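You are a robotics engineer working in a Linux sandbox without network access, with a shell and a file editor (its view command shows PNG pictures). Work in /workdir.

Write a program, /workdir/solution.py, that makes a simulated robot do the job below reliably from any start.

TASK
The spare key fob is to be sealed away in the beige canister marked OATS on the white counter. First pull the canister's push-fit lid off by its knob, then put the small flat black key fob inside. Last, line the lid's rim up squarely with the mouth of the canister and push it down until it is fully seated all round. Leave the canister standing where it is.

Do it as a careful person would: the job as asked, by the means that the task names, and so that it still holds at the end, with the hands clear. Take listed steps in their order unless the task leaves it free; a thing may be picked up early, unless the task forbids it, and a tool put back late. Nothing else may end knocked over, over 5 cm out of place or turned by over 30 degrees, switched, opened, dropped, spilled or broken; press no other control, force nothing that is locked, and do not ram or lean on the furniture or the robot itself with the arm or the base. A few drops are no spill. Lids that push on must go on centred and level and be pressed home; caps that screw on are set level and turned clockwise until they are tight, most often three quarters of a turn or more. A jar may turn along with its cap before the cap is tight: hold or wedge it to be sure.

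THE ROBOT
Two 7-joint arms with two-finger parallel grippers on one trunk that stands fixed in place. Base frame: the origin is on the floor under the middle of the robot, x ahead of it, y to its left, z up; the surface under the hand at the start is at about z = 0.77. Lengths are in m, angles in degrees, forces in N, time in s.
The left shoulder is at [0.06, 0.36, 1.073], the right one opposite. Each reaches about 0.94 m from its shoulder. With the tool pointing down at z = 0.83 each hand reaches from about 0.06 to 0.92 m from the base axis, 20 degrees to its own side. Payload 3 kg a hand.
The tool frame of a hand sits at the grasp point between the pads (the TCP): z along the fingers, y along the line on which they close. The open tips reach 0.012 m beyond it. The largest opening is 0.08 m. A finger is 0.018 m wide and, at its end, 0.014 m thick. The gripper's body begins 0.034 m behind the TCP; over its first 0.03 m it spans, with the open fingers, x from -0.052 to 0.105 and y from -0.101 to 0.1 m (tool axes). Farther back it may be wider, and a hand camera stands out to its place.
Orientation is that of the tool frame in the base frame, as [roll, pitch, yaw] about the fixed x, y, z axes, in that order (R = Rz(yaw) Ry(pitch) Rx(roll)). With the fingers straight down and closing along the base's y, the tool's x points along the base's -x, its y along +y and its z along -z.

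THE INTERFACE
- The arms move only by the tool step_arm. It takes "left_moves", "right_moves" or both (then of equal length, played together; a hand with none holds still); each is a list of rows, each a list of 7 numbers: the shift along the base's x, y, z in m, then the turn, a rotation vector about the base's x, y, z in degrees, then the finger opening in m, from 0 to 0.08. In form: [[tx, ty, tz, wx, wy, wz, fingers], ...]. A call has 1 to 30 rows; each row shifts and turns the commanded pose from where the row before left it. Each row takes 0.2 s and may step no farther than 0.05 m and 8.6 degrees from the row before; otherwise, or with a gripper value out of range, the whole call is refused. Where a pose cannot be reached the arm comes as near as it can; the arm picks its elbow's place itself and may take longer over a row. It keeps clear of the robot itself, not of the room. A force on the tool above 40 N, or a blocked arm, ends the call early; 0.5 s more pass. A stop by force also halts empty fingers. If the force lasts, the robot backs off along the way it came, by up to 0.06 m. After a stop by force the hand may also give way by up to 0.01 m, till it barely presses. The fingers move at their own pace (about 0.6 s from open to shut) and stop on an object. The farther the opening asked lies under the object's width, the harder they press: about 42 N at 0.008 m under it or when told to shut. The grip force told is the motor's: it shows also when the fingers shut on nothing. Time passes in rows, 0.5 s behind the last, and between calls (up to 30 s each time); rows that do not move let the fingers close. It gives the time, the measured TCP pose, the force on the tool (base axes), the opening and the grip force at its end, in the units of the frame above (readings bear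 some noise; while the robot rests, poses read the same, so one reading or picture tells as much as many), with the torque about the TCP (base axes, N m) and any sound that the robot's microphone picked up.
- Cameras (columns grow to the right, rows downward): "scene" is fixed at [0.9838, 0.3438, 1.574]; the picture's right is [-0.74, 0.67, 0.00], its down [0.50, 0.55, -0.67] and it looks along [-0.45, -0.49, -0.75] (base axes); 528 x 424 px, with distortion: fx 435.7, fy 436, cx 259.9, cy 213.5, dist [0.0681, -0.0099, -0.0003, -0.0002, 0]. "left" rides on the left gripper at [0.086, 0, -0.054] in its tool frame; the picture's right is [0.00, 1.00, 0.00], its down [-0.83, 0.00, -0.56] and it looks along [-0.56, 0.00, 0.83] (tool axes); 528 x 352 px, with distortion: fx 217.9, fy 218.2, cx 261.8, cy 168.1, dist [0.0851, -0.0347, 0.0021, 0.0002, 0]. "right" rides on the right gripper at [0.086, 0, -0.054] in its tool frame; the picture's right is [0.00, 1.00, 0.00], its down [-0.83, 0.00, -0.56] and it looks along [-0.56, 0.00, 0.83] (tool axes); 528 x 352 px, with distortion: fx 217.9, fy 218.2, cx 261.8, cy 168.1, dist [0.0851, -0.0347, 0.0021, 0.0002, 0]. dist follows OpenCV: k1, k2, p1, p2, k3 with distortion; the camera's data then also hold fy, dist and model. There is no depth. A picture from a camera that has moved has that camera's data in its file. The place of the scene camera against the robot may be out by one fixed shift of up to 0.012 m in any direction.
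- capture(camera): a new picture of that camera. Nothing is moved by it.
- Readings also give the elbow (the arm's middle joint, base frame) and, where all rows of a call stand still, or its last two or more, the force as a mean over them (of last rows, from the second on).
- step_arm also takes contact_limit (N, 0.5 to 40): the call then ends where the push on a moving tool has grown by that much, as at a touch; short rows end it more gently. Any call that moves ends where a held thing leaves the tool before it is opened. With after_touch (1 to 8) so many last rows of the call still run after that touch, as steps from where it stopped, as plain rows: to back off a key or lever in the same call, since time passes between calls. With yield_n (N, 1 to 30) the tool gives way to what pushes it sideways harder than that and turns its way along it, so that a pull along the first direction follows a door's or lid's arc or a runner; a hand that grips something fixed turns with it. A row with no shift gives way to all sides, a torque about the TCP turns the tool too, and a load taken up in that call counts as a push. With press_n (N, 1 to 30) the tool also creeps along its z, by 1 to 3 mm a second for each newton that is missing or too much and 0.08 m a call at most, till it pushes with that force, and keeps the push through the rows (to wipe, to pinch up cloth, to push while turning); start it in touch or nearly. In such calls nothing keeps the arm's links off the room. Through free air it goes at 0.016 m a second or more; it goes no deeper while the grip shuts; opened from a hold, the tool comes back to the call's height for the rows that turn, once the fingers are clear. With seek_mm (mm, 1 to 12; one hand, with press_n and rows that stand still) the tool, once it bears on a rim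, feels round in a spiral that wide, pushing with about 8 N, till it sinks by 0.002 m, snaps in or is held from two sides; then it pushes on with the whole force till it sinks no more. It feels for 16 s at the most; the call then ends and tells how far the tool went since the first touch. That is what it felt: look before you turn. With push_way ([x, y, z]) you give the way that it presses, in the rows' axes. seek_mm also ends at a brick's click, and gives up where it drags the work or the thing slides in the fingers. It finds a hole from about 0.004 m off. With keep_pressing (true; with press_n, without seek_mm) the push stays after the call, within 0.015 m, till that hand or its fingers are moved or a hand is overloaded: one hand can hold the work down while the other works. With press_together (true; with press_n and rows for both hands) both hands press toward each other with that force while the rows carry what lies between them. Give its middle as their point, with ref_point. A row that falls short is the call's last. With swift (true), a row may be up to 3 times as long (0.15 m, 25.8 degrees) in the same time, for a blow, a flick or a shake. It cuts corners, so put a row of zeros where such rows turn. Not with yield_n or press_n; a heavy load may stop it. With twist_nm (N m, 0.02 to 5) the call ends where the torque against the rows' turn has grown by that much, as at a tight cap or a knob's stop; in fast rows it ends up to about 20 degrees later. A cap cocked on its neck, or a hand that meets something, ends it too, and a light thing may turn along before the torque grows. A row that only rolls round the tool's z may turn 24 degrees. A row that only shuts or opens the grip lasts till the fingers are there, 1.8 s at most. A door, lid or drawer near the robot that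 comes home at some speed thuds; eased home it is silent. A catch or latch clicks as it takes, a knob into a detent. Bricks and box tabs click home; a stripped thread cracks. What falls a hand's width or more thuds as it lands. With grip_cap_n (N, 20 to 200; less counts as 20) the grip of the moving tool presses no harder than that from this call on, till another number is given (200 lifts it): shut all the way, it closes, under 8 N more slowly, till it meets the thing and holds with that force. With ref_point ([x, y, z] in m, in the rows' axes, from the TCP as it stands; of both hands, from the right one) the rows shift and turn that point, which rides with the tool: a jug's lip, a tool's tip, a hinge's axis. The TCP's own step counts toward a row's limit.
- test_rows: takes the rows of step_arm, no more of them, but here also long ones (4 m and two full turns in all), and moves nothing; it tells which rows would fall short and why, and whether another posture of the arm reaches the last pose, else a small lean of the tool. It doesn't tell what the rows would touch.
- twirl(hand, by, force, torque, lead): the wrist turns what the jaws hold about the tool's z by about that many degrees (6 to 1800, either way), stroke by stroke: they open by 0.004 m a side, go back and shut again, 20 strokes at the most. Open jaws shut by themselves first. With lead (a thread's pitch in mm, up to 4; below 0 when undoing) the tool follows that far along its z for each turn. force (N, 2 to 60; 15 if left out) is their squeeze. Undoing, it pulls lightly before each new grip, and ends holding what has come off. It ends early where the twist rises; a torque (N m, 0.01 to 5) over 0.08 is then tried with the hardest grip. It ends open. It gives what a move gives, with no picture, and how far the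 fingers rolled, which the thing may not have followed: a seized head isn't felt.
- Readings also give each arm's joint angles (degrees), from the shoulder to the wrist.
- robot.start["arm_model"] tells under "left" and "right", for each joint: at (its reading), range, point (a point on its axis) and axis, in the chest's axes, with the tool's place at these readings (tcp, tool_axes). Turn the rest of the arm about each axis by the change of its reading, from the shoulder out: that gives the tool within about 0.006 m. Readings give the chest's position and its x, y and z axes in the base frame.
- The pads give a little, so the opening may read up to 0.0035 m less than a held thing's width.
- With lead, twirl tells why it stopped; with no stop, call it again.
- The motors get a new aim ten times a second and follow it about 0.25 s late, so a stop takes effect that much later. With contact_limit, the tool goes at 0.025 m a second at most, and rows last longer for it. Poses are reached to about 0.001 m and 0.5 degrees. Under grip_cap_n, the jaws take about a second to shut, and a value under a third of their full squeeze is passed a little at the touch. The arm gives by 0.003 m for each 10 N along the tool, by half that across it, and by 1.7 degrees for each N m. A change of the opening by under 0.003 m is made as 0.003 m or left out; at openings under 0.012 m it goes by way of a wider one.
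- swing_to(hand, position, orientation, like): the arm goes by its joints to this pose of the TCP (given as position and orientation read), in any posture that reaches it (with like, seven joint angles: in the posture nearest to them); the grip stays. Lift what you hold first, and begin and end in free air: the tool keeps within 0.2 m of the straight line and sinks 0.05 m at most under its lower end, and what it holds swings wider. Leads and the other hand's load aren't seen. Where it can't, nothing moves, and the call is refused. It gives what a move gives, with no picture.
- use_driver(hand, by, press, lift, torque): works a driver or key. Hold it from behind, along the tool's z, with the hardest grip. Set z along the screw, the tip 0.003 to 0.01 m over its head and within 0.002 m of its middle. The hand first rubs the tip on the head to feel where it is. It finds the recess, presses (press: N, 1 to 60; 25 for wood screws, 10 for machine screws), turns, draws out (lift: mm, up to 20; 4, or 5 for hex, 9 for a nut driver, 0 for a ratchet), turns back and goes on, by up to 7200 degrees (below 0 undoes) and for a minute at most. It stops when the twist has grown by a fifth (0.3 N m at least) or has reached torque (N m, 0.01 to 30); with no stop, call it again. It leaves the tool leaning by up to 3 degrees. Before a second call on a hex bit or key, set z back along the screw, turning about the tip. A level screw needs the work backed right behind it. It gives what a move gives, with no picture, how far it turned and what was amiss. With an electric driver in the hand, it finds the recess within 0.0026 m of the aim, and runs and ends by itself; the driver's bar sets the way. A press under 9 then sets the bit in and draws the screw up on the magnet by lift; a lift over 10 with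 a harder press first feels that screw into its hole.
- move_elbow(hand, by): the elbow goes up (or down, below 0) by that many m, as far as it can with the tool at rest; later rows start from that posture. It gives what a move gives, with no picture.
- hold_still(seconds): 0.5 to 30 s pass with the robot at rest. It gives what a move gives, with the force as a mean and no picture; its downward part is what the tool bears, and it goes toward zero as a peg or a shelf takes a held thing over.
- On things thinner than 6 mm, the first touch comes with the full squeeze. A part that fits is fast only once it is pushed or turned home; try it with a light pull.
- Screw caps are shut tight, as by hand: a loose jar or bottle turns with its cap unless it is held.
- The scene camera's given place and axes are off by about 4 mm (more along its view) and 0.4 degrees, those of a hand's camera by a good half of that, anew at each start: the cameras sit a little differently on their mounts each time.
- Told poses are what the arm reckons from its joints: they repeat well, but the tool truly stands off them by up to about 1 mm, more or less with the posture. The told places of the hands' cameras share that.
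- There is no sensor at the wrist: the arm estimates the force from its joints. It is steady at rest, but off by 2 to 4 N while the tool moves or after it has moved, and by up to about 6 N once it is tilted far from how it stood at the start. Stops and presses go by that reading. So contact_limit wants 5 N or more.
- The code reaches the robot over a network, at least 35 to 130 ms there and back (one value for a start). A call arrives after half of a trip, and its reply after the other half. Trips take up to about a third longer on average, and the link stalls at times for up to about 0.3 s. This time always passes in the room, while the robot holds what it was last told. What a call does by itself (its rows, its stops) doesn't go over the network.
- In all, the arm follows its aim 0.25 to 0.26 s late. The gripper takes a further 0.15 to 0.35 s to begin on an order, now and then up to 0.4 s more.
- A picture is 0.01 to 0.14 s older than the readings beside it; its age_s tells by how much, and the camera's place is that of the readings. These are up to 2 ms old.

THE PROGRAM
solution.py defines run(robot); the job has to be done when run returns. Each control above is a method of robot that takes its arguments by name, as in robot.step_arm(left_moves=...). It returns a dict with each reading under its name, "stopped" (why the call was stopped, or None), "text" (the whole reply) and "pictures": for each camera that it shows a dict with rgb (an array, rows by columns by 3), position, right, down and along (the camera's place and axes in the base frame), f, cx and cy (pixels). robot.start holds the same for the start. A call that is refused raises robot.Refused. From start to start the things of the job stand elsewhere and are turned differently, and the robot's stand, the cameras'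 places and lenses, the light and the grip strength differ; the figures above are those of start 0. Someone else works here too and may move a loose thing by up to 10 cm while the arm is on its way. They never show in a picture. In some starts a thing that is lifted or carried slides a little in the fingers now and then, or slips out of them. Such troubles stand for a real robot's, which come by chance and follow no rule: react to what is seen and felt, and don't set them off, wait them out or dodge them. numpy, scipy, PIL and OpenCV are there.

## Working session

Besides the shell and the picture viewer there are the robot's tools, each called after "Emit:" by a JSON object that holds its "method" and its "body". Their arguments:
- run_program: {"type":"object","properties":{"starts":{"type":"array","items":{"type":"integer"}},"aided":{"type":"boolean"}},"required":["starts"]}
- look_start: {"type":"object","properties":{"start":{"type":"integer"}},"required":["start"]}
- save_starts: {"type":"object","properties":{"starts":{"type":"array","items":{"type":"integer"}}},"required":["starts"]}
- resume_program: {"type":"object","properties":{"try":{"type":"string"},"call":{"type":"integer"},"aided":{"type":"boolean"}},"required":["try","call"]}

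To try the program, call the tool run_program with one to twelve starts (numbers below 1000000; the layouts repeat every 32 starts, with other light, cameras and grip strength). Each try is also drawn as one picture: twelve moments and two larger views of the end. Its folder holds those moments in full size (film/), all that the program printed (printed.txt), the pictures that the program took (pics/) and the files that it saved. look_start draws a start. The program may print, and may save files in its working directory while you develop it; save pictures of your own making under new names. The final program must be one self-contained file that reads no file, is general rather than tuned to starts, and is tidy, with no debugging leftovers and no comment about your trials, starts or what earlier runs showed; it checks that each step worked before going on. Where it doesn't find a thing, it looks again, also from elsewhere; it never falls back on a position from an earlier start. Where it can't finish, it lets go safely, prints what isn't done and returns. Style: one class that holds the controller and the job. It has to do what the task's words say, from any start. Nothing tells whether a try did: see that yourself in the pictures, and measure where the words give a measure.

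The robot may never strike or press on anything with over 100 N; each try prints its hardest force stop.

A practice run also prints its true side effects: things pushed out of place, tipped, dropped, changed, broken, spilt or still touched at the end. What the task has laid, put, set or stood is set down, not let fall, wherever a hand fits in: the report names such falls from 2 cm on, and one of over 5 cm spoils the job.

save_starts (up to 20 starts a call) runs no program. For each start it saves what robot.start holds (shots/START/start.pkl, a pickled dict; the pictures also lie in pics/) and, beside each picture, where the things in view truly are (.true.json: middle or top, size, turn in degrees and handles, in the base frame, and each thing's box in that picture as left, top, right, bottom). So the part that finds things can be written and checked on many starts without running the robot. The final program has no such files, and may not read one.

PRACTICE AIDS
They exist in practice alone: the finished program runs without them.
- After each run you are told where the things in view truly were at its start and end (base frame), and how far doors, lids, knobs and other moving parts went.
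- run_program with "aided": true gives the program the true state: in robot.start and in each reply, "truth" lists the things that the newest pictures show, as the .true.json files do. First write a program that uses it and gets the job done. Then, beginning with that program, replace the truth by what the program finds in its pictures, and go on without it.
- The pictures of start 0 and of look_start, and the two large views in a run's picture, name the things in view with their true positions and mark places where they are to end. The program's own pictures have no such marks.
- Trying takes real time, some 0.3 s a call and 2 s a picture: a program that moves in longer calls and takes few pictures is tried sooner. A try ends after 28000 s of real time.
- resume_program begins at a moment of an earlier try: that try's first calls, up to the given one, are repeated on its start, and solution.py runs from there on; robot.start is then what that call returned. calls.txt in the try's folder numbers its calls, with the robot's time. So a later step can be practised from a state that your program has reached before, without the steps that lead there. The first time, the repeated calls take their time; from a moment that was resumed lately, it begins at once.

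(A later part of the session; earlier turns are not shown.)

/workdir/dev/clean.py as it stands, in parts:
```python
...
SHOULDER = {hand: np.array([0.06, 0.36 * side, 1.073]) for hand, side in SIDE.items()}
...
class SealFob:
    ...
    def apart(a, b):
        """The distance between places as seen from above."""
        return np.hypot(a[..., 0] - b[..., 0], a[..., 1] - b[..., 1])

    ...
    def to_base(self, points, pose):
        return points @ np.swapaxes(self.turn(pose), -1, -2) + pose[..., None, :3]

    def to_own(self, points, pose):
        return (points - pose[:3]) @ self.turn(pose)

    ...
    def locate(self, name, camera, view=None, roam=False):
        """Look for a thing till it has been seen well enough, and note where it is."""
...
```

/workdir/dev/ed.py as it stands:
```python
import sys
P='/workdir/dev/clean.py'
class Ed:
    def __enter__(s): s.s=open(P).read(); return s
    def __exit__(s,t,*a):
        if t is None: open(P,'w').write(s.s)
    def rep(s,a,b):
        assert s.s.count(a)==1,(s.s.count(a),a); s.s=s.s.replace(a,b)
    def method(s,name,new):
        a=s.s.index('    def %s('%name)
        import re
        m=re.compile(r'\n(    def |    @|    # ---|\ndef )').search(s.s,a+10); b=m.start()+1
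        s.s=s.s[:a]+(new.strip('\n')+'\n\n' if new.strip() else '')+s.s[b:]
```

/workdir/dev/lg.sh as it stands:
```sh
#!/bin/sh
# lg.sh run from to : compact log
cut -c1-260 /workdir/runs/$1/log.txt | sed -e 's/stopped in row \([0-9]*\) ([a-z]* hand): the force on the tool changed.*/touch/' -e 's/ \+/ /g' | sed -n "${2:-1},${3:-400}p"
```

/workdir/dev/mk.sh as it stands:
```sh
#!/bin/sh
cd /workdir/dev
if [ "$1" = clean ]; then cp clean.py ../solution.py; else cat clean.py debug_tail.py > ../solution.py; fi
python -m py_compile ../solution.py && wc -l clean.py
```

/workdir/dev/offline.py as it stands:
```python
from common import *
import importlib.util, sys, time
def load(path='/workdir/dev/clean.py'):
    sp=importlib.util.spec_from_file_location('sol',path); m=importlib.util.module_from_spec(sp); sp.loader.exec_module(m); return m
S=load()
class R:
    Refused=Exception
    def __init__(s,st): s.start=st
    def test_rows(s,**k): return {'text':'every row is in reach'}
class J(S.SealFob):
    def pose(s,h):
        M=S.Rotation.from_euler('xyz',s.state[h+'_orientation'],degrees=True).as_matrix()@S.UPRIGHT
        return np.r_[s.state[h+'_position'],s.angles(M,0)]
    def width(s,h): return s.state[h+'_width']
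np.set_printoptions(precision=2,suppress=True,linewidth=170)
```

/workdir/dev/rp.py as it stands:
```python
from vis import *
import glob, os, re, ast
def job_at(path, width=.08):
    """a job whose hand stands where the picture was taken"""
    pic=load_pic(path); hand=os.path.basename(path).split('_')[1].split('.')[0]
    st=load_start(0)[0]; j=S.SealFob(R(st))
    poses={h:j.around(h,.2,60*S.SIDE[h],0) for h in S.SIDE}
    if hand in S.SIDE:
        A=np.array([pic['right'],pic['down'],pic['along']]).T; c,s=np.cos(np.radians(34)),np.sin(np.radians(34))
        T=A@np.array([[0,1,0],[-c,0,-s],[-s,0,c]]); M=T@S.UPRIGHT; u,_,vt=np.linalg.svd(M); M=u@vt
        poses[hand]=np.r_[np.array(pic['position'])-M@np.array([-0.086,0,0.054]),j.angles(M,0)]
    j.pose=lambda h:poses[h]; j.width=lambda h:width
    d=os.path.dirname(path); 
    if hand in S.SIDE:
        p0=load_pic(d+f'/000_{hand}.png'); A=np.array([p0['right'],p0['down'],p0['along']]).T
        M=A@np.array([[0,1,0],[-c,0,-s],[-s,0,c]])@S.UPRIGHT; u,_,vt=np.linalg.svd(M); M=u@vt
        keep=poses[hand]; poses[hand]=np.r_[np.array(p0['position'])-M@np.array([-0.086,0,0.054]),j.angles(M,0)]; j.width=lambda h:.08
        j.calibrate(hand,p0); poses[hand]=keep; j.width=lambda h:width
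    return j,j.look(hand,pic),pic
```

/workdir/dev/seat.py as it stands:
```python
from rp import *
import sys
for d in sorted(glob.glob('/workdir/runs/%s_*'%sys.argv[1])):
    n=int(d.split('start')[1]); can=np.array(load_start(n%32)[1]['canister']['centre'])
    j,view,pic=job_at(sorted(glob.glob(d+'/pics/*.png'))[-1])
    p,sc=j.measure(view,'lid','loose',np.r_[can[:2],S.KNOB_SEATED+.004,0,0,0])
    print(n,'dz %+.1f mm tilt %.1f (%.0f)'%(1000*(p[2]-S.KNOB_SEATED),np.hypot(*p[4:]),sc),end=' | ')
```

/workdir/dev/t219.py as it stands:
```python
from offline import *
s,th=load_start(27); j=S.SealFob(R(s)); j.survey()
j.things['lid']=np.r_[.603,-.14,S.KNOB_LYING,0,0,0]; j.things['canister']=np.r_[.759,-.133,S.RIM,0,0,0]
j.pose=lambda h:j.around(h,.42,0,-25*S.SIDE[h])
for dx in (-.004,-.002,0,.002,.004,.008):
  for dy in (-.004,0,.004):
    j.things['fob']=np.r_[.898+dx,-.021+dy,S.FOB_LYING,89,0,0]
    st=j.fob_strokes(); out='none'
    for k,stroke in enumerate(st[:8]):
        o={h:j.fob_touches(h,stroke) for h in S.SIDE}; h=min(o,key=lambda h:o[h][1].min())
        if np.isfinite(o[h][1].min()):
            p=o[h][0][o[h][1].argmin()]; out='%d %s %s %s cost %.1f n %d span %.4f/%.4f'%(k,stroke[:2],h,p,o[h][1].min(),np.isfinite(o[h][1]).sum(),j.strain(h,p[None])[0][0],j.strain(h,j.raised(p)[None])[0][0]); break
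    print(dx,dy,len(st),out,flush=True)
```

```bash
cd /workdir/dev; cat > e30.py <<'EOF'
from ed import Ed
with Ed() as e:
    e.rep('''at its middle or its near end, and to drag it by a stroke."""''','''from its middle to its near corner, and drag it by a stroke."""''')
    e.rep('''        near_end = np.sign(self.to_own(SHOULDER[hand], fob)) * [0.023, 0.008, 0]
        places = self.to_base(np.outer([0, 0.6, 1], near_end), fob)
''','''        spots = np.array([(0, 0, 0), (0.014, 0.005, 0), (0.023, 0.008, 0), (0.025, 0.013, 0)])
        places = self.to_base(spots * np.sign(self.to_own(SHOULDER[hand], fob)), fob)
''')
    e.rep('''cost += 5 * (abs(poses - pose) < [0.03, 0.03, 0.03, 25, 10, 10]).all(1)''','''cost += 5 * (abs(poses - pose) < [0.03, 0.03, np.inf, 25, 10, 10]).all(1)''')
    e.rep('''abs(miss[3:]).max() > 3:
            raise RuntimeError(f"the {hand} hand fell short")''','''abs(miss[3:]).max() > 3:
            self.blocked.append(poses[0])
            raise RuntimeError(f"the {hand} hand fell short")''')
EOF
python e30.py; awk 'length>120' clean.py; python t219.py; ./mk.sh
```

```text
-0.004 -0.004 15 0 [-0.12  0.05] left [   0.88    0.      0.8  -203.65  -50.      0.  ] cost 7.2 n 8 span 0.7102/0.6785
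-0.004 0 15 0 [-0.12  0.05] left [   0.88    0.01    0.8  -203.42  -50.      0.  ] cost 7.2 n 8 span 0.7087/0.6769
-0.004 0.004 15 0 [-0.12  0.05] left [  0.88   0.01   0.8  126.82 -50.     0.  ] cost 7.1 n 14 span 0.7171/0.6950
-0.002 -0.004 15 0 [-0.12  0.05] left [   0.88    0.      0.8  -203.6   -50.      0.  ] cost 7.3 n 5 span 0.7120/0.6803
-0.002 0 15 0 [-0.12  0.05] left [   0.88    0.01    0.8  -203.37  -50.      0.  ] cost 7.3 n 10 span 0.7104/0.6787
-0.002 0.004 15 0 [-0.12  0.05] left [   0.88    0.01    0.8  -203.13  -50.      0.  ] cost 7.3 n 10 span 0.7089/0.6771
0 -0.004 14 0 [-0.12  0.05] left [   0.88    0.      0.8  -203.55  -50.      0.  ] cost 7.7 n 2 span 0.7137/0.6821
0 0 15 0 [-0.12  0.05] left [   0.88    0.01    0.8  -203.32  -50.      0.  ] cost 7.3 n 5 span 0.7122/0.6805
0 0.004 15 0 [-0.12  0.05] left [   0.88    0.01    0.8  -203.08  -50.      0.  ] cost 7.3 n 12 span 0.7107/0.6789
0.002 -0.004 13 0 [-0.12  0.05] left [   0.89    0.01    0.8  -213.5   -50.    -10.  ] cost 8.0 n 3 span 0.7158/0.6840
0.002 0 14 0 [-0.12  0.05] left [   0.88    0.01    0.8  -203.27  -50.      0.  ] cost 7.7 n 3 span 0.7140/0.6824
0.002 0.004 15 0 [-0.12  0.05] left [   0.88    0.01    0.8  -203.03  -50.      0.  ] cost 7.4 n 6 span 0.7125/0.6808
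0.004 -0.004 12 0 [-0.12  0.05] left [   0.89    0.      0.8  -203.45  -50.      0.  ] cost 8.3 n 3 span 0.7172/0.6858
0.004 0 13 0 [-0.12  0.05] left [   0.89    0.02    0.8  -213.22  -50.    -10.  ] cost 8.0 n 4 span 0.7161/0.6843
0.004 0.004 14 0 [-0.12  0.05] left [   0.89    0.01    0.8  -202.98  -50.      0.  ] cost 7.9 n 4 span 0.7142/0.6826
0.008 -0.004 10 none
0.008 0 10 none
0.008 0.004 11 0 [-0.12  0.05] left [   0.9     0.02    0.8  -212.88  -50.    -10.  ] cost 8.3 n 2 span 0.7180/0.6863
1063 clean.py
```

Emit:
{"method": "resume_program", "body": {"try": "022_start219", "call": 42, "aided": true}}

```text
start 219: the program ran to its end; ended at 431 s after 208 calls; force stops 0; side effects: none; picture: runs/025_start219/film.png
truly, at the start (base frame, m): canister middle [0.759, -0.133, 0.837], turned -130.0 degrees; key fob middle [0.905, 0.135, 0.776], turned 28.0 degrees; plant stake middle [0.545, -0.29, 0.772], turned -132.0 degrees; lid middle [0.759, -0.133, 0.913], turned -130.0 degrees
truly, at the end (base frame, m): canister middle [0.76, -0.133, 0.837], turned -130.0 degrees; key fob middle [0.758, -0.13, 0.78], turned 118.0 degrees; plant stake middle [0.545, -0.29, 0.772], turned -132.0 degrees
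truly, parts that move: litter bin lid turns from 0 (shut) to 80 (open) degrees: -0 at the start, -0 to -0 on the way, -0 at the end
Trouble: there is no clear way to reach the fob.
Trouble: the fob slipped from the fingers.
Done: the fob is in the canister and the lid is pressed home.
calls 205 sim 431.4 cpu 42
```

Emit:
{"method": "resume_program", "body": {"try": "022_start219", "call": 47, "aided": true}}

```text
start 219: the program ran to its end; ended at 310 s after 133 calls; force stops 0; side effects: none; picture: runs/026_start219/film.png
truly, at the start (base frame, m): canister middle [0.759, -0.133, 0.837], turned -130.0 degrees; key fob middle [0.905, 0.135, 0.776], turned 28.0 degrees; plant stake middle [0.545, -0.29, 0.772], turned -132.0 degrees; lid middle [0.759, -0.133, 0.913], turned -130.0 degrees
truly, at the end (base frame, m): canister middle [0.76, -0.133, 0.837], turned -130.0 degrees; plant stake middle [0.545, -0.29, 0.772], turned -132.0 degrees
truly, parts that move: litter bin lid turns from 0 (shut) to 80 (open) degrees: -0 at the start, -0 to -0 on the way, -0 at the end
Trouble: the lid slipped from the fingers.
Done: the fob is in the canister and the lid is pressed home.
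calls 130 sim 309.9 cpu 21
```

```bash
cd /workdir/dev; ./lg.sh 025_start219 1 400 | grep -v capture | sed -e 's/ c(0.7[0-9]* -0.13[0-9] 0.837 t0)//' -e 's/ l(0.603 -0.14[0-9] 0.792 t0)//' | cut -c1-200 | grep -n -E "CHOOSE|->|TROUBLE|strokes|test|see fob|STOP stopped" | head -70; echo; ./lg.sh 026_start219 1 400 | grep -E "CHOOSE|->|TROUBLE|strokes|test|inside" | cut -c1-200
```

```text
4: see fob flat left [0.8976 -0.0241 0.7760|88.8 -0.0 -0.0] 65/99 err mm [-0.4 -3.1 0. ]
5: strokes [[-0.12, 0.05], [-0.09, 0.09], [-0.05, 0.12], [-0.07, 0.03]]
6: CHOOSE reach the fob {'left': 10.47, 'right': inf}
7: -> left [0.8820 0.0025 0.7966|-203.5 -50.0 0.0] [ 0.713 -180. ]
10: see fob flat left [0.9005 -0.0181 0.7760|90.0 0.0 0.0] 74/74 err mm [ 2.5 2.9 -0. ]
13: see fob flat left [0.8994 -0.0191 0.7756|90.0 0.0 0.0] 224/224 err mm [ 1.4 1.9 -0.4]
15: see fob flat left [0.8992 -0.0193 0.7757|89.9 0.0 0.0] 257/257 err mm [ 1.2 1.7 -0.3]
22: see fob flat left [0.9004 -0.0183 0.7761|89.9 -0.0 -0.0] 118/118 err mm [2.4 2.7 0.1]
23: strokes [[-0.12, 0.05], [-0.09, 0.09], [-0.05, 0.12], [-0.06, 0.06]]
24: CHOOSE reach the fob {'left': 9.45, 'right': inf}
25: -> left [0.8843 0.0081 0.7966|-203.1 -50.0 0.0] [ 0.713 -180. ]
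27: see fob flat left [0.9009 -0.0186 0.7760|90.1 -0.0 0.0] 76/76 err mm [2.9 2.4 0. ]
30: see fob flat left [0.8997 -0.0192 0.7757|89.8 0.0 -0.0] 226/226 err mm [ 1.7 1.8 -0.3]
32: see fob flat left [0.8995 -0.0192 0.7754|89.9 0.0 0.0] 254/254 err mm [ 1.5 1.8 -0.6]
41: see fob flat left [0.9011 -0.0198 0.7761|88.6 -0.0 -0.0] 117/117 err mm [2.1 2.2 0.1]
42: strokes [[-0.12, 0.05], [-0.09, 0.09], [-0.05, 0.12], [-0.07, 0.03]]
43: CHOOSE reach the fob {'left': 9.8, 'right': inf}
44: -> left [0.8856 0.0068 0.7966|-203.2 -50.0 0.0] [ 0.715 -180. ]
46: see fob flat left [0.9016 -0.0200 0.7760|88.7 0.0 0.0] 74/74 err mm [ 2.6 2. -0. ]
49: see fob flat left [0.9001 -0.0202 0.7757|88.7 0.0 0.0] 226/226 err mm [ 1.1 1.8 -0.3]
51: see fob flat left [0.9001 -0.0200 0.7756|88.7 0.0 0.0] 255/255 err mm [ 1.1 2. -0.4]
56: see fob flat left [0.9009 -0.0201 0.7761|88.1 -0.0 -0.0] 118/118 err mm [1.9 2.9 0.1]
57: CHOOSE reach the fob {'left': inf, 'right': inf}
58:TROUBLE RuntimeError: there is no clear way to reach the fob ['run', 'put_fob_in', 'take', 'approach', 'choose', 'choose']
66: see fob flat left [0.8952 -0.0220 0.7760|87.0 -0.0 -0.0] 65/104 err mm [-3.8 1. 0. ]
67: strokes [[-0.12, 0.05], [-0.09, 0.09], [-0.05, 0.12], [-0.07, 0.03]]
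68: CHOOSE reach the fob {'left': 10.12, 'right': inf}
69: -> left [0.8804 0.0050 0.7966|-203.4 -50.0 0.0] [ 0.711 -180. ]
72: see fob flat left [0.9013 -0.0194 0.7760|88.3 -0.0 0.0] 75/75 err mm [2.3 3.6 0. ]
75: see fob flat left [0.9001 -0.0202 0.7758|88.4 0.0 -0.0] 225/225 err mm [ 1.1 2.8 -0.2]
77: see fob flat left [0.9003 -0.0206 0.7758|88.3 -0.0 0.0] 258/258 err mm [ 1.3 2.4 -0.2]
82: see fob flat left [0.9013 -0.0203 0.7761|88.0 -0.0 -0.0] 118/118 err mm [2.3 2.7 0.1]
83: strokes [[-0.12, 0.05], [-0.09, 0.09], [-0.05, 0.12], [-0.07, 0.03]]
84: CHOOSE reach the fob {'left': 9.63, 'right': inf}
85: -> left [0.8912 0.0178 0.7981|-213.2 -50.0 -10.0] [ 0.715 -175.719]
87: see fob flat left [0.9005 -0.0206 0.7760|87.8 -0.0 -0.0] 100/100 err mm [1.5 2.4 0. ]
90: see fob flat left [0.9005 -0.0208 0.7760|87.9 -0.0 0.0] 263/263 err mm [1.5 2.2 0. ]
92: see fob flat left [0.9004 -0.0209 0.7755|87.9 -0.0 0.0] 297/297 err mm [ 1.4 2.1 -0.5]
98: see fob flat left [0.7803 0.0273 0.7760|87.6 -0.0 -0.0] 93/93 err mm [0.3 3.3 0. ]
99: strokes [[-0.04, 0.0], [-0.07, -0.03], [-0.04, -0.02]]
100: CHOOSE reach the fob {'left': 2.92, 'right': 3.27}
101: -> left [0.7759 0.0415 0.7940|-54.0 0.0 0.0] [ 0.699 -30. ]
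104: see fob flat left [0.7777 0.0228 0.7761|87.8 -0.0 0.0] 146/146 err mm [-2.3 -1.2 0.1]
107: see fob flat left [0.7776 0.0254 0.7754|87.9 0.0 0.0] 195/195 err mm [-2.4 1.4 -0.6]
109: see fob flat left [0.7779 0.0252 0.7755|87.8 0.0 0.0] 181/181 err mm [-1.1 -0.8 -0.5]
117: see fob flat left [0.7375 0.0255 0.7760|87.5 -0.0 0.0] 147/147 err mm [-1.5 0.5 0. ]
118: CHOOSE reach the fob {'left': 12.0, 'right': 11.0}
120: -> right [0.7375 0.0255 0.7840|-82.5 0.0 0.0] [ 0.696 112.158]
122: see fob flat right [0.7395 0.0258 0.7761|87.7 0.0 -0.0] 155/155 err mm [0.5 0.8 0.1]
126: see fob flat right [0.7389 0.0238 0.7743|87.4 0.0 0.0] 298/298 err mm [-0.1 -1.2 -1.7]
128: see fob flat right [0.7392 0.0231 0.7747|87.4 0.0 -0.0] 346/346 err mm [ 0.2 -1.9 -1.3]
132:132 324s r 10 [0.7385 0.0231 0.9132|-83.0 0.2 0.0] F [2.2, 1.1, 1.8] w 0.0 q7 117.9 STOP stopped in row 7 (right hand): the held thing left the tool; the commanded pose is now the measured one k(0.738
133:TROUBLE RuntimeError: the fob slipped from the fingers ['run', 'put_fob_in', 'take', 'go', 'move', 'read']
138: see fob flat right [0.7422 0.0207 0.7760|-84.4 -0.0 -0.0] 59/118 err mm [ 4.2 -6.3 -14. ]
139: strokes []
140: CHOOSE reach the fob {'left': 12.6, 'right': 11.1}
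141: -> right [0.7422 0.0207 0.7840|-74.4 0.0 0.0] [ 0.698 103.553]
143: see fob flat right [0.7430 0.0234 0.7760|94.4 0.0 -0.0] 157/157 err mm [ 5. -3.6 -14. ]
146: see fob flat right [0.7435 0.0222 0.7751|94.3 0.0 -0.0] 299/299 err mm [ 5.5 -4.8 -14.9]
148: see fob flat right [0.7434 0.0223 0.7744|94.3 0.0 -0.0] 348/348 err mm [ 5.4 -4.7 -15.6]
153: CHOOSE reach the canister {'right': 7.52}
154: -> right [0.7597 -0.1335 0.8792|-62.1 0.0 0.0] [ 0.648 80.016]
165: CHOOSE reach the lid {'left': 5.61, 'right': 4.19}
166: -> right [0.6027 -0.1413 0.8119|11.9 0.0 0.0] [ 0.5 10. ]
177: CHOOSE bring the lid to the canister {'right': 12.37}
178: -> right [0.7596 -0.1338 0.9329|11.9 0.2 0.3] [0.65 5.816]

 strokes [[-0.12, 0.05], [-0.09, 0.09], [-0.05, 0.12], [-0.07, 0.03]]
 CHOOSE reach the fob {'left': 11.0, 'right': inf}
 -> left [0.8804 0.0036 0.7966|-203.5 -50.0 0.0] [ 0.711 -180. ]
 strokes [[-0.12, 0.05], [-0.09, 0.09], [-0.05, 0.12], [-0.07, 0.03]]
 CHOOSE reach the fob {'left': 10.22, 'right': inf}
 -> left [0.8872 0.0192 0.7981|-203.1 -50.0 -10.0] [ 0.715 -135.009]
 strokes []
 CHOOSE reach the fob {'left': 11.49, 'right': 12.34}
 -> left [0.7807 0.0307 0.7853|-80.7 9.0 0.0] [ 0.693 -63.141]
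 CHOOSE reach the canister {'left': 7.06}
 -> left [0.7584 -0.1313 0.8926|-35.1 20.0 0.0] [0.701 0.003]
 inside True 122 [-2.66 -2.38 -1.39 -0.91] 53
 CHOOSE reach the lid {'left': 5.64, 'right': 3.67}
 -> right [0.6027 -0.1387 0.8120|142.2 0.0 0.0] [ 0.501 -120. ]
TROUBLE RuntimeError: the lid slipped from the fingers ['run', 'close_canister', 'seat_lid', 'take_lid', 'take', 'go', 'move', 'read']
 CHOOSE reach the lid {'left': 5.63, 'right': 3.63}
 -> right [0.6045 -0.1410 0.8121|141.9 0.0 0.0] [ 0.502 -120. ]
 CHOOSE bring the lid to the canister {'right': 8.39}
 -> right [0.7602 -0.1338 0.9333|111.9 0.6 -2.9] [ 0.641 -94.666]
```

```bash
cd /workdir/dev; ./lg.sh 025_start219 1 400 | grep -v capture | sed -e 's/ c(0.7[0-9]* -0.13[0-9] 0.837 t0)//' -e 's/ l(0.603 -0.14[0-9] 0.792 t0)//' | cut -c1-200 | sed -n '14,21p;32,40p;51,55p;77,81p;92,97p'; ls ../runs/025_start219/pics | sed -n 1,60p | grep png | tr '\n' ' '
```

```text
17 106s l 3 c [0.8843 0.0073 0.7971|-202.9 -50.1 -0.5] F [0.9, 0.1, -2.3] w 0.0 q7 -169.7 k(0.898 -0.021 0.776 t180)
 see fob flat left [0.8992 -0.0193 0.7757|89.9 0.0 0.0] 257/257 err mm [ 1.2 1.7 -0.3]
19 108s l 3 c [0.8845 0.0069 0.7965|-202.2 -50.3 0.4] F [0.5, 0.4, -1.3] w 0.0 q7 -170.0 STOP touch
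20 109s l 1 [0.8843 0.0075 0.7964|-202.2 -50.4 0.3] F [0.6, 0.1, 2.0] w 0.0 q7 -170.0 k(0.898 -0.021 0.776 t180)
21 110s l 1 [0.8851 0.0073 0.7965|-202.2 -50.5 0.4] F [0.5, -0.4, 1.5] w 0.0 q7 -170.1 k(0.898 -0.021 0.776 t180)
22 110s l 1 [0.8858 0.0070 0.7963|-202.2 -50.6 0.4] F [0.8, -0.4, 3.8] w 0.0 q7 -170.4 k(0.898 -0.021 0.776 t180)
23 116s l 26 [0.7648 0.0563 0.7924|-202.3 -50.3 0.3] F [-0.8, -0.5, -1.9] w 0.0 q7 -159.7 k(0.898 -0.021 0.776 t180)
24 121s l 20 [0.7645 0.0568 0.9894|-202.3 -50.2 0.3] F [-0.3, -1.6, -1.8] w 0.0 q7 -156.2 k(0.898 -0.021 0.776 t180)
 see fob flat left [0.8995 -0.0192 0.7754|89.9 0.0 0.0] 254/254 err mm [ 1.5 1.8 -0.6]
36 136s l 3 c [0.8841 0.0062 0.7965|-203.5 -50.3 -0.3] F [-0.3, -0.5, -1.2] w 0.0 q7 -168.0 STOP touch
37 137s l 1 [0.8841 0.0065 0.7965|-203.4 -50.4 -0.3] F [-0.3, -0.1, 1.0] w 0.0 q7 -168.0 k(0.898 -0.021 0.776 t180)
38 138s l 1 [0.8846 0.0062 0.7965|-203.4 -50.5 -0.2] F [-0.3, 0.0, 2.1] w 0.0 q7 -168.2 k(0.898 -0.021 0.776 t180)
39 139s l 1 [0.8845 0.0064 0.7965|-203.5 -50.6 -0.3] F [-0.5, -0.1, 4.7] w 0.0 q7 -168.1 k(0.898 -0.021 0.776 t180)
40 139s l 1 [0.8846 0.0066 0.7965|-203.4 -50.7 -0.2] F [-0.9, -0.1, 6.0] w 0.0 q7 -168.1 k(0.898 -0.021 0.776 t180)
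41 140s l 1 [0.8851 0.0062 0.7965|-203.3 -50.9 -0.2] F [-0.3, 0.0, 8.5] w 0.0 q7 -168.3 k(0.898 -0.021 0.776 t180)
42 146s l 26 [0.7640 0.0562 0.7891|-203.4 -50.3 -0.2] F [0.2, -0.5, -1.2] w 0.0 q7 -154.3 k(0.899 -0.022 0.776 t180)
43 151s l 21 [0.7642 0.0567 0.9904|-203.4 -50.2 -0.3] F [-0.3, -1.3, -1.9] w 0.0 q7 -151.0 k(0.899 -0.022 0.776 t180)
 see fob flat left [0.9001 -0.0200 0.7756|88.7 0.0 0.0] 255/255 err mm [ 1.1 2. -0.4]
55 166s l 3 c [0.8852 0.0066 0.7965|-202.9 -50.4 0.1] F [-1.6, -1.4, 3.8] w 0.0 q7 -166.1 k(0.899 -0.022 0.776 t180)
56 167s l 1 [0.8856 0.0062 0.7964|-202.9 -50.5 0.2] F [-1.3, -1.5, 6.2] w 0.0 q7 -166.4 k(0.899 -0.022 0.776 t180)
57 172s l 26 [0.7652 0.0567 0.7904|-202.9 -50.1 0.2] F [0.0, -1.3, -2.6] w 0.0 q7 -154.4 k(0.899 -0.023 0.776 t180)
58 177s l 20 [0.7650 0.0562 0.9904|-202.9 -50.1 0.1] F [0.2, 0.4, -2.9] w 0.0 q7 -151.2 k(0.899 -0.023 0.776 t180)
 see fob flat left [0.9003 -0.0206 0.7758|88.3 -0.0 0.0] 258/258 err mm [ 1.3 2.4 -0.2]
83 215s l 3 c [0.8873 0.0061 0.7964|-202.5 -50.1 -0.2] F [-0.1, -0.3, 3.2] w 0.0 q7 -164.9 k(0.899 -0.023 0.776 t180)
84 216s l 1 [0.8878 0.0058 0.7964|-202.5 -50.3 -0.2] F [0.3, -0.1, 5.3] w 0.0 q7 -165.4 k(0.899 -0.023 0.776 t180)
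85 222s l 26 [0.7662 0.0557 0.7901|-202.5 -49.8 -0.2] F [-0.1, 0.5, -1.0] w 0.0 q7 -146.6 k(0.899 -0.023 0.776 t180)
86 226s l 20 [0.7662 0.0557 0.9902|-202.5 -49.9 -0.3] F [0.1, 0.0, -3.1] w 0.0 q7 -144.5 k(0.899 -0.023 0.776 t180)
 see fob flat left [0.9004 -0.0209 0.7755|87.9 -0.0 0.0] 297/297 err mm [ 1.4 2.1 -0.5]
96 241s l 3 c [0.8905 0.0170 0.7976|-213.3 -50.4 -10.1] F [1.2, -0.7, 3.1] w 0.0 q7 -166.2 k(0.899 -0.023 0.776 t180)
97 242s l 1 [0.8912 0.0166 0.7977|-213.2 -50.6 -9.9] F [0.6, 0.8, 5.6] w 0.0 q7 -167.1 k(0.900 -0.024 0.776 t180)
98 247s l 26 [0.7713 0.0646 0.7974|-213.2 -50.7 -9.8] F [1.4, -1.9, 6.8] w 0.0 q7 -146.8 k(0.780 0.024 0.776 t180)
99 252s l 20 [0.7707 0.0661 0.9833|-213.4 -50.0 -10.1] F [0.5, -2.1, -1.8] w 0.0 q7 -144.7 k(0.780 0.024 0.776 t180)
100 253s l 1 [0.7709 0.0652 0.9914|-212.9 -50.8 -9.6] F [-0.1, -0.5, -2.4] w 0.0 q7 -144.4 k(0.780 0.024 0.776 t180)
055_left.png 056_right.png 057_scene.png 058_right.png 059_left.png 060_right.png 061_left.png 062_scene.png 064_left.png 069_left.png 070_right.png 071_scene.png 075_left.png 077_left.png 086_left.png 090_left.png 091_right.png 092_scene.png 096_left.png 098_left.png 109_left.png 112_left.png 113_right.png 114_scene.png 118_left.png 120_left.png 126_left.png 132_right.png 133_right.png 134_left.png 
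```

```bash
cd /workdir/dev; cat > e31.py <<'EOF'
from ed import Ed
with Ed() as e:
    e.rep('''"""Ways to set the shut fingertips on the fob, from its middle to its near corner, and drag it by a stroke."""''',
          '''"""Ways to set the shut fingertips on the fob and drag it: best at its middle, at worst at its near corner."""''')
    e.rep('''        cost = 60 * self.apart(poses, fob)
''','''        cost = np.repeat([0, 0.9, 1.5, 5], len(poses) // len(spots))
''')
    e.rep('''        self.locate("fob", hand)
        return True
''','''        if self.apart(self.locate("fob", hand).pose, planned_from) < 0.015:
            self.blocked.append(touch)
        return True
''')
EOF
python e31.py; awk 'length>120' clean.py; python t219.py; ./mk.sh
```

```text
-0.004 -0.004 15 0 [-0.12  0.05] left [   0.89    0.01    0.8  -213.65  -50.    -10.  ] cost 7.7 n 8 span 0.7157/0.6839
-0.004 0 15 0 [-0.12  0.05] left [   0.88    0.      0.8  -203.41  -50.      0.  ] cost 7.5 n 8 span 0.7138/0.6822
-0.004 0.004 15 0 [-0.12  0.05] left [   0.88    0.01    0.8  -203.18  -50.      0.  ] cost 7.2 n 14 span 0.7123/0.6807
-0.002 -0.004 15 0 [-0.12  0.05] left [   0.89   -0.      0.8  -203.6   -50.      0.  ] cost 8.1 n 5 span 0.7171/0.6857
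-0.002 0 15 0 [-0.12  0.05] left [   0.89    0.01    0.8  -213.36  -50.    -10.  ] cost 7.8 n 10 span 0.7159/0.6841
-0.002 0.004 15 0 [-0.12  0.05] left [   0.89    0.01    0.8  -203.13  -50.      0.  ] cost 7.7 n 10 span 0.7141/0.6825
0 -0.004 14 0 [-0.12  0.05] left [   0.88    0.      0.8  -203.55  -50.      0.  ] cost 11.0 n 2 span 0.7137/0.6821
0 0 15 0 [-0.12  0.05] left [   0.89    0.      0.8  -203.31  -50.      0.  ] cost 8.1 n 5 span 0.7173/0.6859
0 0.004 15 0 [-0.12  0.05] left [   0.89    0.02    0.8  -213.08  -50.    -10.  ] cost 7.8 n 12 span 0.7162/0.6844
0.002 -0.004 13 0 [-0.12  0.05] left [   0.89    0.01    0.8  -213.5   -50.    -10.  ] cost 11.3 n 3 span 0.7158/0.6840
0.002 0 14 0 [-0.12  0.05] left [   0.88    0.01    0.8  -203.27  -50.      0.  ] cost 11.0 n 3 span 0.7140/0.6824
0.002 0.004 15 0 [-0.12  0.05] left [   0.89    0.02    0.8  -213.03  -50.    -10.  ] cost 8.1 n 6 span 0.7178/0.6862
0.004 -0.004 12 0 [-0.12  0.05] left [   0.89    0.      0.8  -203.45  -50.      0.  ] cost 11.6 n 3 span 0.7172/0.6858
0.004 0 13 0 [-0.12  0.05] left [   0.89    0.02    0.8  -213.22  -50.    -10.  ] cost 11.4 n 4 span 0.7161/0.6843
0.004 0.004 14 0 [-0.12  0.05] left [   0.89    0.01    0.8  -202.98  -50.      0.  ] cost 11.2 n 4 span 0.7142/0.6826
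0.008 -0.004 10 none
0.008 0 10 none
0.008 0.004 11 0 [-0.12  0.05] left [   0.9     0.02    0.8  -212.88  -50.    -10.  ] cost 11.6 n 2 span 0.7180/0.6863
1064 clean.py
```

Emit:
{"method": "resume_program", "body": {"try": "022_start219", "call": 42, "aided": true}}

```text
start 219: the program ran to its end; ended at 290 s after 134 calls; force stops 0; side effects: none; picture: runs/027_start219/film.png
truly, at the start (base frame, m): canister middle [0.759, -0.133, 0.837], turned -130.0 degrees; key fob middle [0.905, 0.135, 0.776], turned 28.0 degrees; plant stake middle [0.545, -0.29, 0.772], turned -132.0 degrees; lid middle [0.759, -0.133, 0.913], turned -130.0 degrees
truly, at the end (base frame, m): canister middle [0.76, -0.133, 0.837], turned -130.0 degrees; key fob middle [0.756, -0.133, 0.78], turned 148.0 degrees; plant stake middle [0.545, -0.29, 0.772], turned -132.0 degrees
truly, parts that move: litter bin lid turns from 0 (shut) to 80 (open) degrees: -0 at the start, -0 to -0 on the way, -0 at the end
Done: the fob is in the canister and the lid is pressed home.
calls 131 sim 289.9 cpu 23
```

Emit:
{"method": "resume_program", "body": {"try": "022_start219", "call": 47, "aided": true}}

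```text
start 219: the program ran to its end; ended at 281 s after 119 calls; force stops 0; side effects: none; picture: runs/028_start219/film.png
truly, at the start (base frame, m): canister middle [0.759, -0.133, 0.837], turned -130.0 degrees; key fob middle [0.905, 0.135, 0.776], turned 28.0 degrees; plant stake middle [0.545, -0.29, 0.772], turned -132.0 degrees; lid middle [0.759, -0.133, 0.913], turned -130.0 degrees
truly, at the end (base frame, m): canister middle [0.761, -0.132, 0.837], turned -130.0 degrees; key fob middle [0.761, -0.124, 0.78], turned 171.0 degrees; plant stake middle [0.545, -0.29, 0.772], turned -132.0 degrees
truly, parts that move: litter bin lid turns from 0 (shut) to 80 (open) degrees: -0 at the start, -0 to -0 on the way, -0 at the end
Done: the fob is in the canister and the lid is pressed home.
calls 116 sim 281.1 cpu 20
```

```bash
cd /workdir/dev; cat > e32.py <<'EOF'
from ed import Ed
with Ed() as e:
    e.rep('''(0.025, 0.013, 0)])
''','''(0.025, 0.013, 0)])
        spot_costs = (0, 0.9, 1.5, 5)
''')
    e.rep('''np.repeat([0, 0.9, 1.5, 5], len(poses)''','''np.repeat(spot_costs, len(poses)''')
EOF
python e32.py; awk 'length>120' clean.py; ./mk.sh clean; cp clean.py final_v2.py; diff final_v1.py final_v2.py; md5sum clean.py ../solution.py; python t219.py | head -3
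```

```text
1065 clean.py
556c556
<             cost += 5 * (abs(poses - pose) < [0.03, 0.03, 0.03, 25, 10, 10]).all(1)
---
>             cost += 5 * (abs(poses - pose) < [0.03, 0.03, np.inf, 25, 10, 10]).all(1)
602c602
<         """Ways to set the shut fingertips on the fob, at its middle or its near end, and to drag it by a stroke."""
---
>         """Ways to set the shut fingertips on the fob and drag it: best at its middle, at worst at its near corner."""
604,605c604,606
<         near_end = np.sign(self.to_own(SHOULDER[hand], fob)) * [0.023, 0.008, 0]
<         places = self.to_base(np.outer([0, 0.6, 1], near_end), fob)
---
>         spots = np.array([(0, 0, 0), (0.014, 0.005, 0), (0.023, 0.008, 0), (0.025, 0.013, 0)])
>         spot_costs = (0, 0.9, 1.5, 5)
>         places = self.to_base(spots * np.sign(self.to_own(SHOULDER[hand], fob)), fob)
609c610
<         cost = 60 * self.apart(poses, fob)
---
>         cost = np.repeat(spot_costs, len(poses) // len(spots))
756a758
>             self.blocked.append(poses[0])
928c930,931
<         self.locate("fob", hand)
---
>         if self.apart(self.locate("fob", hand).pose, planned_from) < 0.015:
>             self.blocked.append(touch)
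5873cf819030d8e81464908ee860f2e6  clean.py
5873cf819030d8e81464908ee860f2e6  ../solution.py
-0.004 -0.004 15 0 [-0.12  0.05] left [   0.89    0.01    0.8  -213.65  -50.    -10.  ] cost 7.7 n 8 span 0.7157/0.6839
-0.004 0 15 0 [-0.12  0.05] left [   0.88    0.      0.8  -203.41  -50.      0.  ] cost 7.5 n 8 span 0.7138/0.6822
-0.004 0.004 15 0 [-0.12  0.05] left [   0.88    0.01    0.8  -203.18  -50.      0.  ] cost 7.2 n 14 span 0.7123/0.6807
Traceback (most recent call last):
  File "/workdir/dev/t219.py", line 13, in <module>
    print(dx,dy,len(st),out,flush=True)
    ~~~~~^^^^^^^^^^^^^^^^^^^^^^^^^^^^^^
BrokenPipeError: [Errno 32] Broken pipe
Exception ignored on flushing sys.stdout:
BrokenPipeError: [Errno 32] Broken pipe
```

Emit:
{"method": "run_program", "body": {"starts": [224,225,226,227,228,229,230,231,232,233,234,235]}}

```text
start 224: the program ran to its end; ended at 179 s after 116 calls; force stops 0; side effects: none; picture: runs/029_start224/film.png
truly, at the start (base frame, m): canister middle [0.685, -0.117, 0.837], turned 92.0 degrees; key fob middle [0.807, 0.055, 0.776], turned 108.0 degrees; plant stake middle [0.545, -0.361, 0.772], turned -132.0 degrees; lid middle [0.685, -0.117, 0.913], turned 92.0 degrees; power bank middle [0.644, -0.452, 0.778], turned -133.0 degrees
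truly, at the end (base frame, m): canister middle [0.685, -0.117, 0.837], turned 92.0 degrees; key fob middle [0.684, -0.114, 0.78], turned 140.0 degrees; lid middle [0.685, -0.117, 0.912], turned 108.0 degrees; plant stake middle [0.545, -0.361, 0.772], turned -132.0 degrees
truly, parts that move: litter bin lid turns from 0 (shut) to 80 (open) degrees: -0 at the start, -0 to -0 on the way, -0 at the end
Trouble: the lid slipped from the fingers.
Trouble: the lid slipped from the fingers.
Done: the fob is in the canister and the lid is pressed home.

start 225: the program ran to its end; ended at 135 s after 92 calls; force stops 0; side effects: none; picture: runs/029_start225/film.png
truly, at the start (base frame, m): canister middle [0.581, -0.134, 0.837], turned -123.0 degrees; key fob middle [0.657, 0.025, 0.776], turned 152.0 degrees; lid middle [0.581, -0.134, 0.913], turned -123.0 degrees
truly, at the end (base frame, m): canister middle [0.58, -0.133, 0.837], turned -123.0 degrees; key fob middle [0.581, -0.133, 0.78], turned 147.0 degrees; lid middle [0.58, -0.133, 0.912], turned -121.0 degrees; power bank middle [0.573, -0.382, 0.778], turned -133.0 degrees; plant stake middle [0.474, -0.29, 0.772], turned -132.0 degrees
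truly, parts that move: litter bin lid turns from 0 (shut) to 80 (open) degrees: -0 at the start, -0 to -0 on the way, -0 at the end
Done: the fob is in the canister and the lid is pressed home.

start 226: the program ran to its end; ended at 127 s after 90 calls; force stops 0; side effects: none; picture: runs/029_start226/film.png
truly, at the start (base frame, m): canister middle [0.746, -0.002, 0.837], turned -24.0 degrees; key fob middle [0.802, 0.118, 0.776], turned -45.0 degrees; lid middle [0.746, -0.002, 0.913], turned -24.0 degrees; paper towel roll middle [0.933, -0.24, 0.918], turned -135.0 degrees; plant stake middle [0.545, -0.29, 0.772], turned -132.0 degrees; power bank middle [0.644, -0.382, 0.778], turned -133.0 degrees; paper towel stand middle [0.933, -0.24, 0.95], turned -95.0 degrees
truly, at the end (base frame, m): canister middle [0.747, -0.002, 0.837], turned -24.0 degrees; key fob middle [0.751, -0.005, 0.78], turned -41.0 degrees; plant stake middle [0.545, -0.29, 0.772], turned -132.0 degrees
truly, parts that move: litter bin lid turns from 0 (shut) to 80 (open) degrees: -0 at the start, -0 to -0 on the way, -0 at the end; litter bin clasp turns from 0 (shut) to 80 (open) degrees: -0 at the start, -0 to -0 on the way, -0 at the end
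Done: the fob is in the canister and the lid is pressed home.

start 227: the program ran to its end; ended at 119 s after 85 calls; force stops 0; side effects: none; picture: runs/029_start227/film.png
truly, at the start (base frame, m): canister middle [0.595, -0.124, 0.837], turned 167.0 degrees; key fob middle [0.672, 0.045, 0.776], turned 32.0 degrees; lid middle [0.595, -0.124, 0.913], turned 167.0 degrees; power bank middle [0.573, -0.382, 0.778], turned -133.0 degrees; plant stake middle [0.474, -0.29, 0.772], turned -132.0 degrees; paper towel roll middle [0.863, -0.24, 0.918], turned -135.0 degrees; trash bag box middle [0.704, -0.562, 0.842], turned -139.0 degrees; pack of folded trash bags middle [0.704, -0.562, 0.828], turned -139.0 degrees; paper towel stand middle [0.863, -0.24, 0.95], turned -95.0 degrees
truly, at the end (base frame, m): canister middle [0.594, -0.124, 0.837], turned 167.0 degrees; key fob middle [0.594, -0.125, 0.78], turned 23.0 degrees; lid middle [0.595, -0.124, 0.912], turned 152.0 degrees; power bank middle [0.573, -0.382, 0.778], turned -133.0 degrees; plant stake middle [0.474, -0.29, 0.772], turned -132.0 degrees
truly, parts that move: litter bin lid turns from 0 (shut) to 80 (open) degrees: -0 at the start, -0 to -0 on the way, -0 at the end
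Done: the fob is in the canister and the lid is pressed home.

start 228: the program ran to its end; ended at 127 s after 86 calls; force stops 0; side effects: none; picture: runs/029_start228/film.png
truly, at the start (base frame, m): canister middle [0.651, -0.197, 0.837], turned -166.0 degrees; key fob middle [0.743, 0.025, 0.776], turned -13.0 degrees; lid middle [0.651, -0.197, 0.913], turned -166.0 degrees; power bank middle [0.608, -0.417, 0.778], turned -133.0 degrees; plant stake middle [0.509, -0.325, 0.772], turned -132.0 degrees; paper towel roll middle [0.898, -0.276, 0.918], turned -135.0 degrees; trash bag box middle [0.739, -0.598, 0.842], turned -139.0 degrees
truly, at the end (base frame, m): canister middle [0.65, -0.196, 0.837], turned -166.0 degrees; key fob middle [0.646, -0.195, 0.78], turned -4.0 degrees; lid middle [0.65, -0.196, 0.913], turned 164.0 degrees; plant stake middle [0.509, -0.325, 0.772], turned -132.0 degrees; power bank middle [0.608, -0.417, 0.778], turned -133.0 degrees
truly, parts that move: litter bin lid turns from 0 (shut) to 80 (open) degrees: -0 at the start, -0 to -0 on the way, -0 at the end
Done: the fob is in the canister and the lid is pressed home.

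start 229: the program ran to its end; ended at 126 s after 86 calls; force stops 0; side effects: none; picture: runs/029_start229/film.png
truly, at the start (base frame, m): canister middle [0.546, -0.181, 0.837], turned 129.0 degrees; key fob middle [0.697, 0.01, 0.776], turned -111.0 degrees; lid middle [0.546, -0.181, 0.913], turned 129.0 degrees; plant stake middle [0.509, -0.325, 0.772], turned -132.0 degrees; power bank middle [0.608, -0.417, 0.778], turned -133.0 degrees; paper towel roll middle [0.898, -0.276, 0.918], turned -135.0 degrees
truly, at the end (base frame, m): canister middle [0.546, -0.18, 0.837], turned 129.0 degrees; key fob middle [0.545, -0.179, 0.78], turned -148.0 degrees; lid middle [0.546, -0.18, 0.912], turned 130.0 degrees; plant stake middle [0.509, -0.325, 0.772], turned -132.0 degrees; power bank middle [0.608, -0.417, 0.778], turned -133.0 degrees
truly, parts that move: litter bin lid turns from 0 (shut) to 80 (open) degrees: -0 at the start, -0 to -0 on the way, -0 at the end
Done: the fob is in the canister and the lid is pressed home.

start 230: the program ran to its end; ended at 138 s after 90 calls; force stops 0; side effects: none; picture: runs/029_start230/film.png
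truly, at the start (base frame, m): canister middle [0.654, -0.179, 0.837], turned 43.0 degrees; key fob middle [0.758, 0.058, 0.776], turned 84.0 degrees; lid middle [0.654, -0.179, 0.913], turned 43.0 degrees; plant stake middle [0.545, -0.29, 0.772], turned -132.0 degrees; power bank middle [0.644, -0.382, 0.778], turned -133.0 degrees
truly, at the end (base frame, m): canister middle [0.657, -0.179, 0.837], turned 42.0 degrees; key fob middle [0.656, -0.181, 0.78], turned 75.0 degrees; lid middle [0.657, -0.179, 0.912], turned 42.0 degrees; plant stake middle [0.545, -0.29, 0.772], turned -132.0 degrees
truly, parts that move: litter bin lid turns from 0 (shut) to 80 (open) degrees: -0 at the start, -0 to -0 on the way, -0 at the end
Done: the fob is in the canister and the lid is pressed home.

start 231: the program ran to its end; ended at 231 s after 141 calls; force stops 0; side effects: none; picture: runs/029_start231/film.png
truly, at the start (base frame, m): canister middle [0.655, -0.134, 0.837], turned -58.0 degrees; key fob middle [0.813, 0.048, 0.776], turned 162.0 degrees; lid middle [0.655, -0.134, 0.913], turned -58.0 degrees; plant stake middle [0.509, -0.255, 0.772], turned -132.0 degrees; power bank middle [0.608, -0.346, 0.778], turned -133.0 degrees
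truly, at the end (base frame, m): canister middle [0.659, -0.136, 0.837], turned -57.0 degrees; lid middle [0.659, -0.137, 0.912], turned -44.0 degrees; power bank middle [0.608, -0.346, 0.778], turned -133.0 degrees; plant stake middle [0.509, -0.255, 0.772], turned -132.0 degrees
truly, parts that move: litter bin lid turns from 0 (shut) to 80 (open) degrees: -0 at the start, -0 to -0 on the way, -0 at the end
Trouble: the fob slipped from the fingers.
Trouble: the fob slipped from the fingers.
Done: the fob is in the canister and the lid is pressed home.

start 232: the program ran to its end; ended at 133 s after 89 calls; force stops 0; side effects: none; picture: runs/029_start232/film.png
truly, at the start (base frame, m): canister middle [0.704, -0.082, 0.837], turned -124.0 degrees; key fob middle [0.86, 0.16, 0.776], turned -70.0 degrees; lid middle [0.704, -0.082, 0.913], turned -124.0 degrees; plant stake middle [0.544, -0.29, 0.772], turned -132.0 degrees; power bank middle [0.643, -0.382, 0.778], turned -133.0 degrees
truly, at the end (base frame, m): canister middle [0.704, -0.083, 0.837], turned -124.0 degrees; key fob middle [0.702, -0.082, 0.78], turned -37.0 degrees; plant stake middle [0.544, -0.29, 0.772], turned -132.0 degrees
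truly, parts that move: litter bin lid turns from 0 (shut) to 80 (open) degrees: -0 at the start, -0 to -0 on the way, -0 at the end; litter bin clasp turns from 0 (shut) to 80 (open) degrees: -0 at the start, -0 to -0 on the way, -0 at the end
Done: the fob is in the canister and the lid is pressed home.

start 233: the program ran to its end; ended at 193 s after 110 calls; force stops 0; side effects: none; picture: runs/029_start233/film.png
truly, at the start (base frame, m): canister middle [0.664, -0.121, 0.837], turned -5.0 degrees; key fob middle [0.737, 0.024, 0.776], turned 155.0 degrees; lid middle [0.664, -0.121, 0.913], turned -5.0 degrees; plant stake middle [0.544, -0.29, 0.772], turned -132.0 degrees; power bank middle [0.643, -0.382, 0.778], turned -133.0 degrees
truly, at the end (base frame, m): canister middle [0.664, -0.121, 0.837], turned -5.0 degrees; key fob middle [0.663, -0.12, 0.78], turned 141.0 degrees; lid middle [0.664, -0.121, 0.912], turned -36.0 degrees; plant stake middle [0.544, -0.29, 0.772], turned -132.0 degrees
truly, parts that move: litter bin lid turns from 0 (shut) to 80 (open) degrees: -0 at the start, -0 to -0 on the way, -0 at the end
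Done: the fob is in the canister and the lid is pressed home.

start 234: the program ran to its end; ended at 236 s after 130 calls; force stops 0; side effects: none; picture: runs/029_start234/film.png
truly, at the start (base frame, m): canister middle [0.717, -0.092, 0.837], turned 48.0 degrees; key fob middle [0.711, 0.052, 0.776], turned -3.0 degrees; lid middle [0.717, -0.092, 0.913], turned 48.0 degrees; plant stake middle [0.474, -0.29, 0.772], turned -132.0 degrees; power bank middle [0.573, -0.382, 0.778], turned -133.0 degrees
truly, at the end (base frame, m): canister middle [0.718, -0.092, 0.837], turned 48.0 degrees; key fob middle [0.716, -0.093, 0.78], turned 2.0 degrees; power bank middle [0.573, -0.382, 0.778], turned -133.0 degrees; plant stake middle [0.474, -0.29, 0.772], turned -132.0 degrees
truly, parts that move: litter bin lid turns from 0 (shut) to 80 (open) degrees: -0 at the start, -0 to -0 on the way, -0 at the end
Done: the fob is in the canister and the lid is pressed home.

start 235: the program ran to its end; ended at 135 s after 90 calls; force stops 0; side effects: none; picture: runs/029_start235/film.png
truly, at the start (base frame, m): canister middle [0.767, -0.188, 0.837], turned -125.0 degrees; key fob middle [0.724, -0.059, 0.776], turned -90.0 degrees; plant stake middle [0.545, -0.361, 0.772], turned -132.0 degrees; lid middle [0.767, -0.188, 0.913], turned -125.0 degrees
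truly, at the end (base frame, m): canister middle [0.767, -0.188, 0.837], turned -125.0 degrees; key fob middle [0.759, -0.2, 0.78], turned -33.0 degrees; plant stake middle [0.545, -0.361, 0.772], turned -132.0 degrees; lid middle [0.767, -0.188, 0.913], turned -125.0 degrees
truly, parts that move: litter bin lid turns from 0 (shut) to 80 (open) degrees: -0 at the start, -0 to -0 on the way, -0 at the end
Done: the fob is in the canister and the lid is pressed home.
```

```bash
cd /workdir/dev; python verify.py 029; python seat.py 029
```

```text
224 dz +0.8 mm tilt 0.1 (463) | 225 dz +0.1 mm tilt 0.2 (412) | 226 dz -0.1 mm tilt 0.3 (483) | 227 dz +0.1 mm tilt 0.1 (480) | 228 dz +1.0 mm tilt 0.3 (417) | 229 dz +0.4 mm tilt 0.5 (432) | 230 dz +0.2 mm tilt 0.3 (498) | 231 dz +0.0 mm tilt 0.0 (543) | 232 dz +1.0 mm tilt 0.5 (505) | 233 dz +0.6 mm tilt 0.3 (399) | 234 dz +1.2 mm tilt 0.4 (448) | 235 dz +0.8 mm tilt 0.6 (445) | 
```

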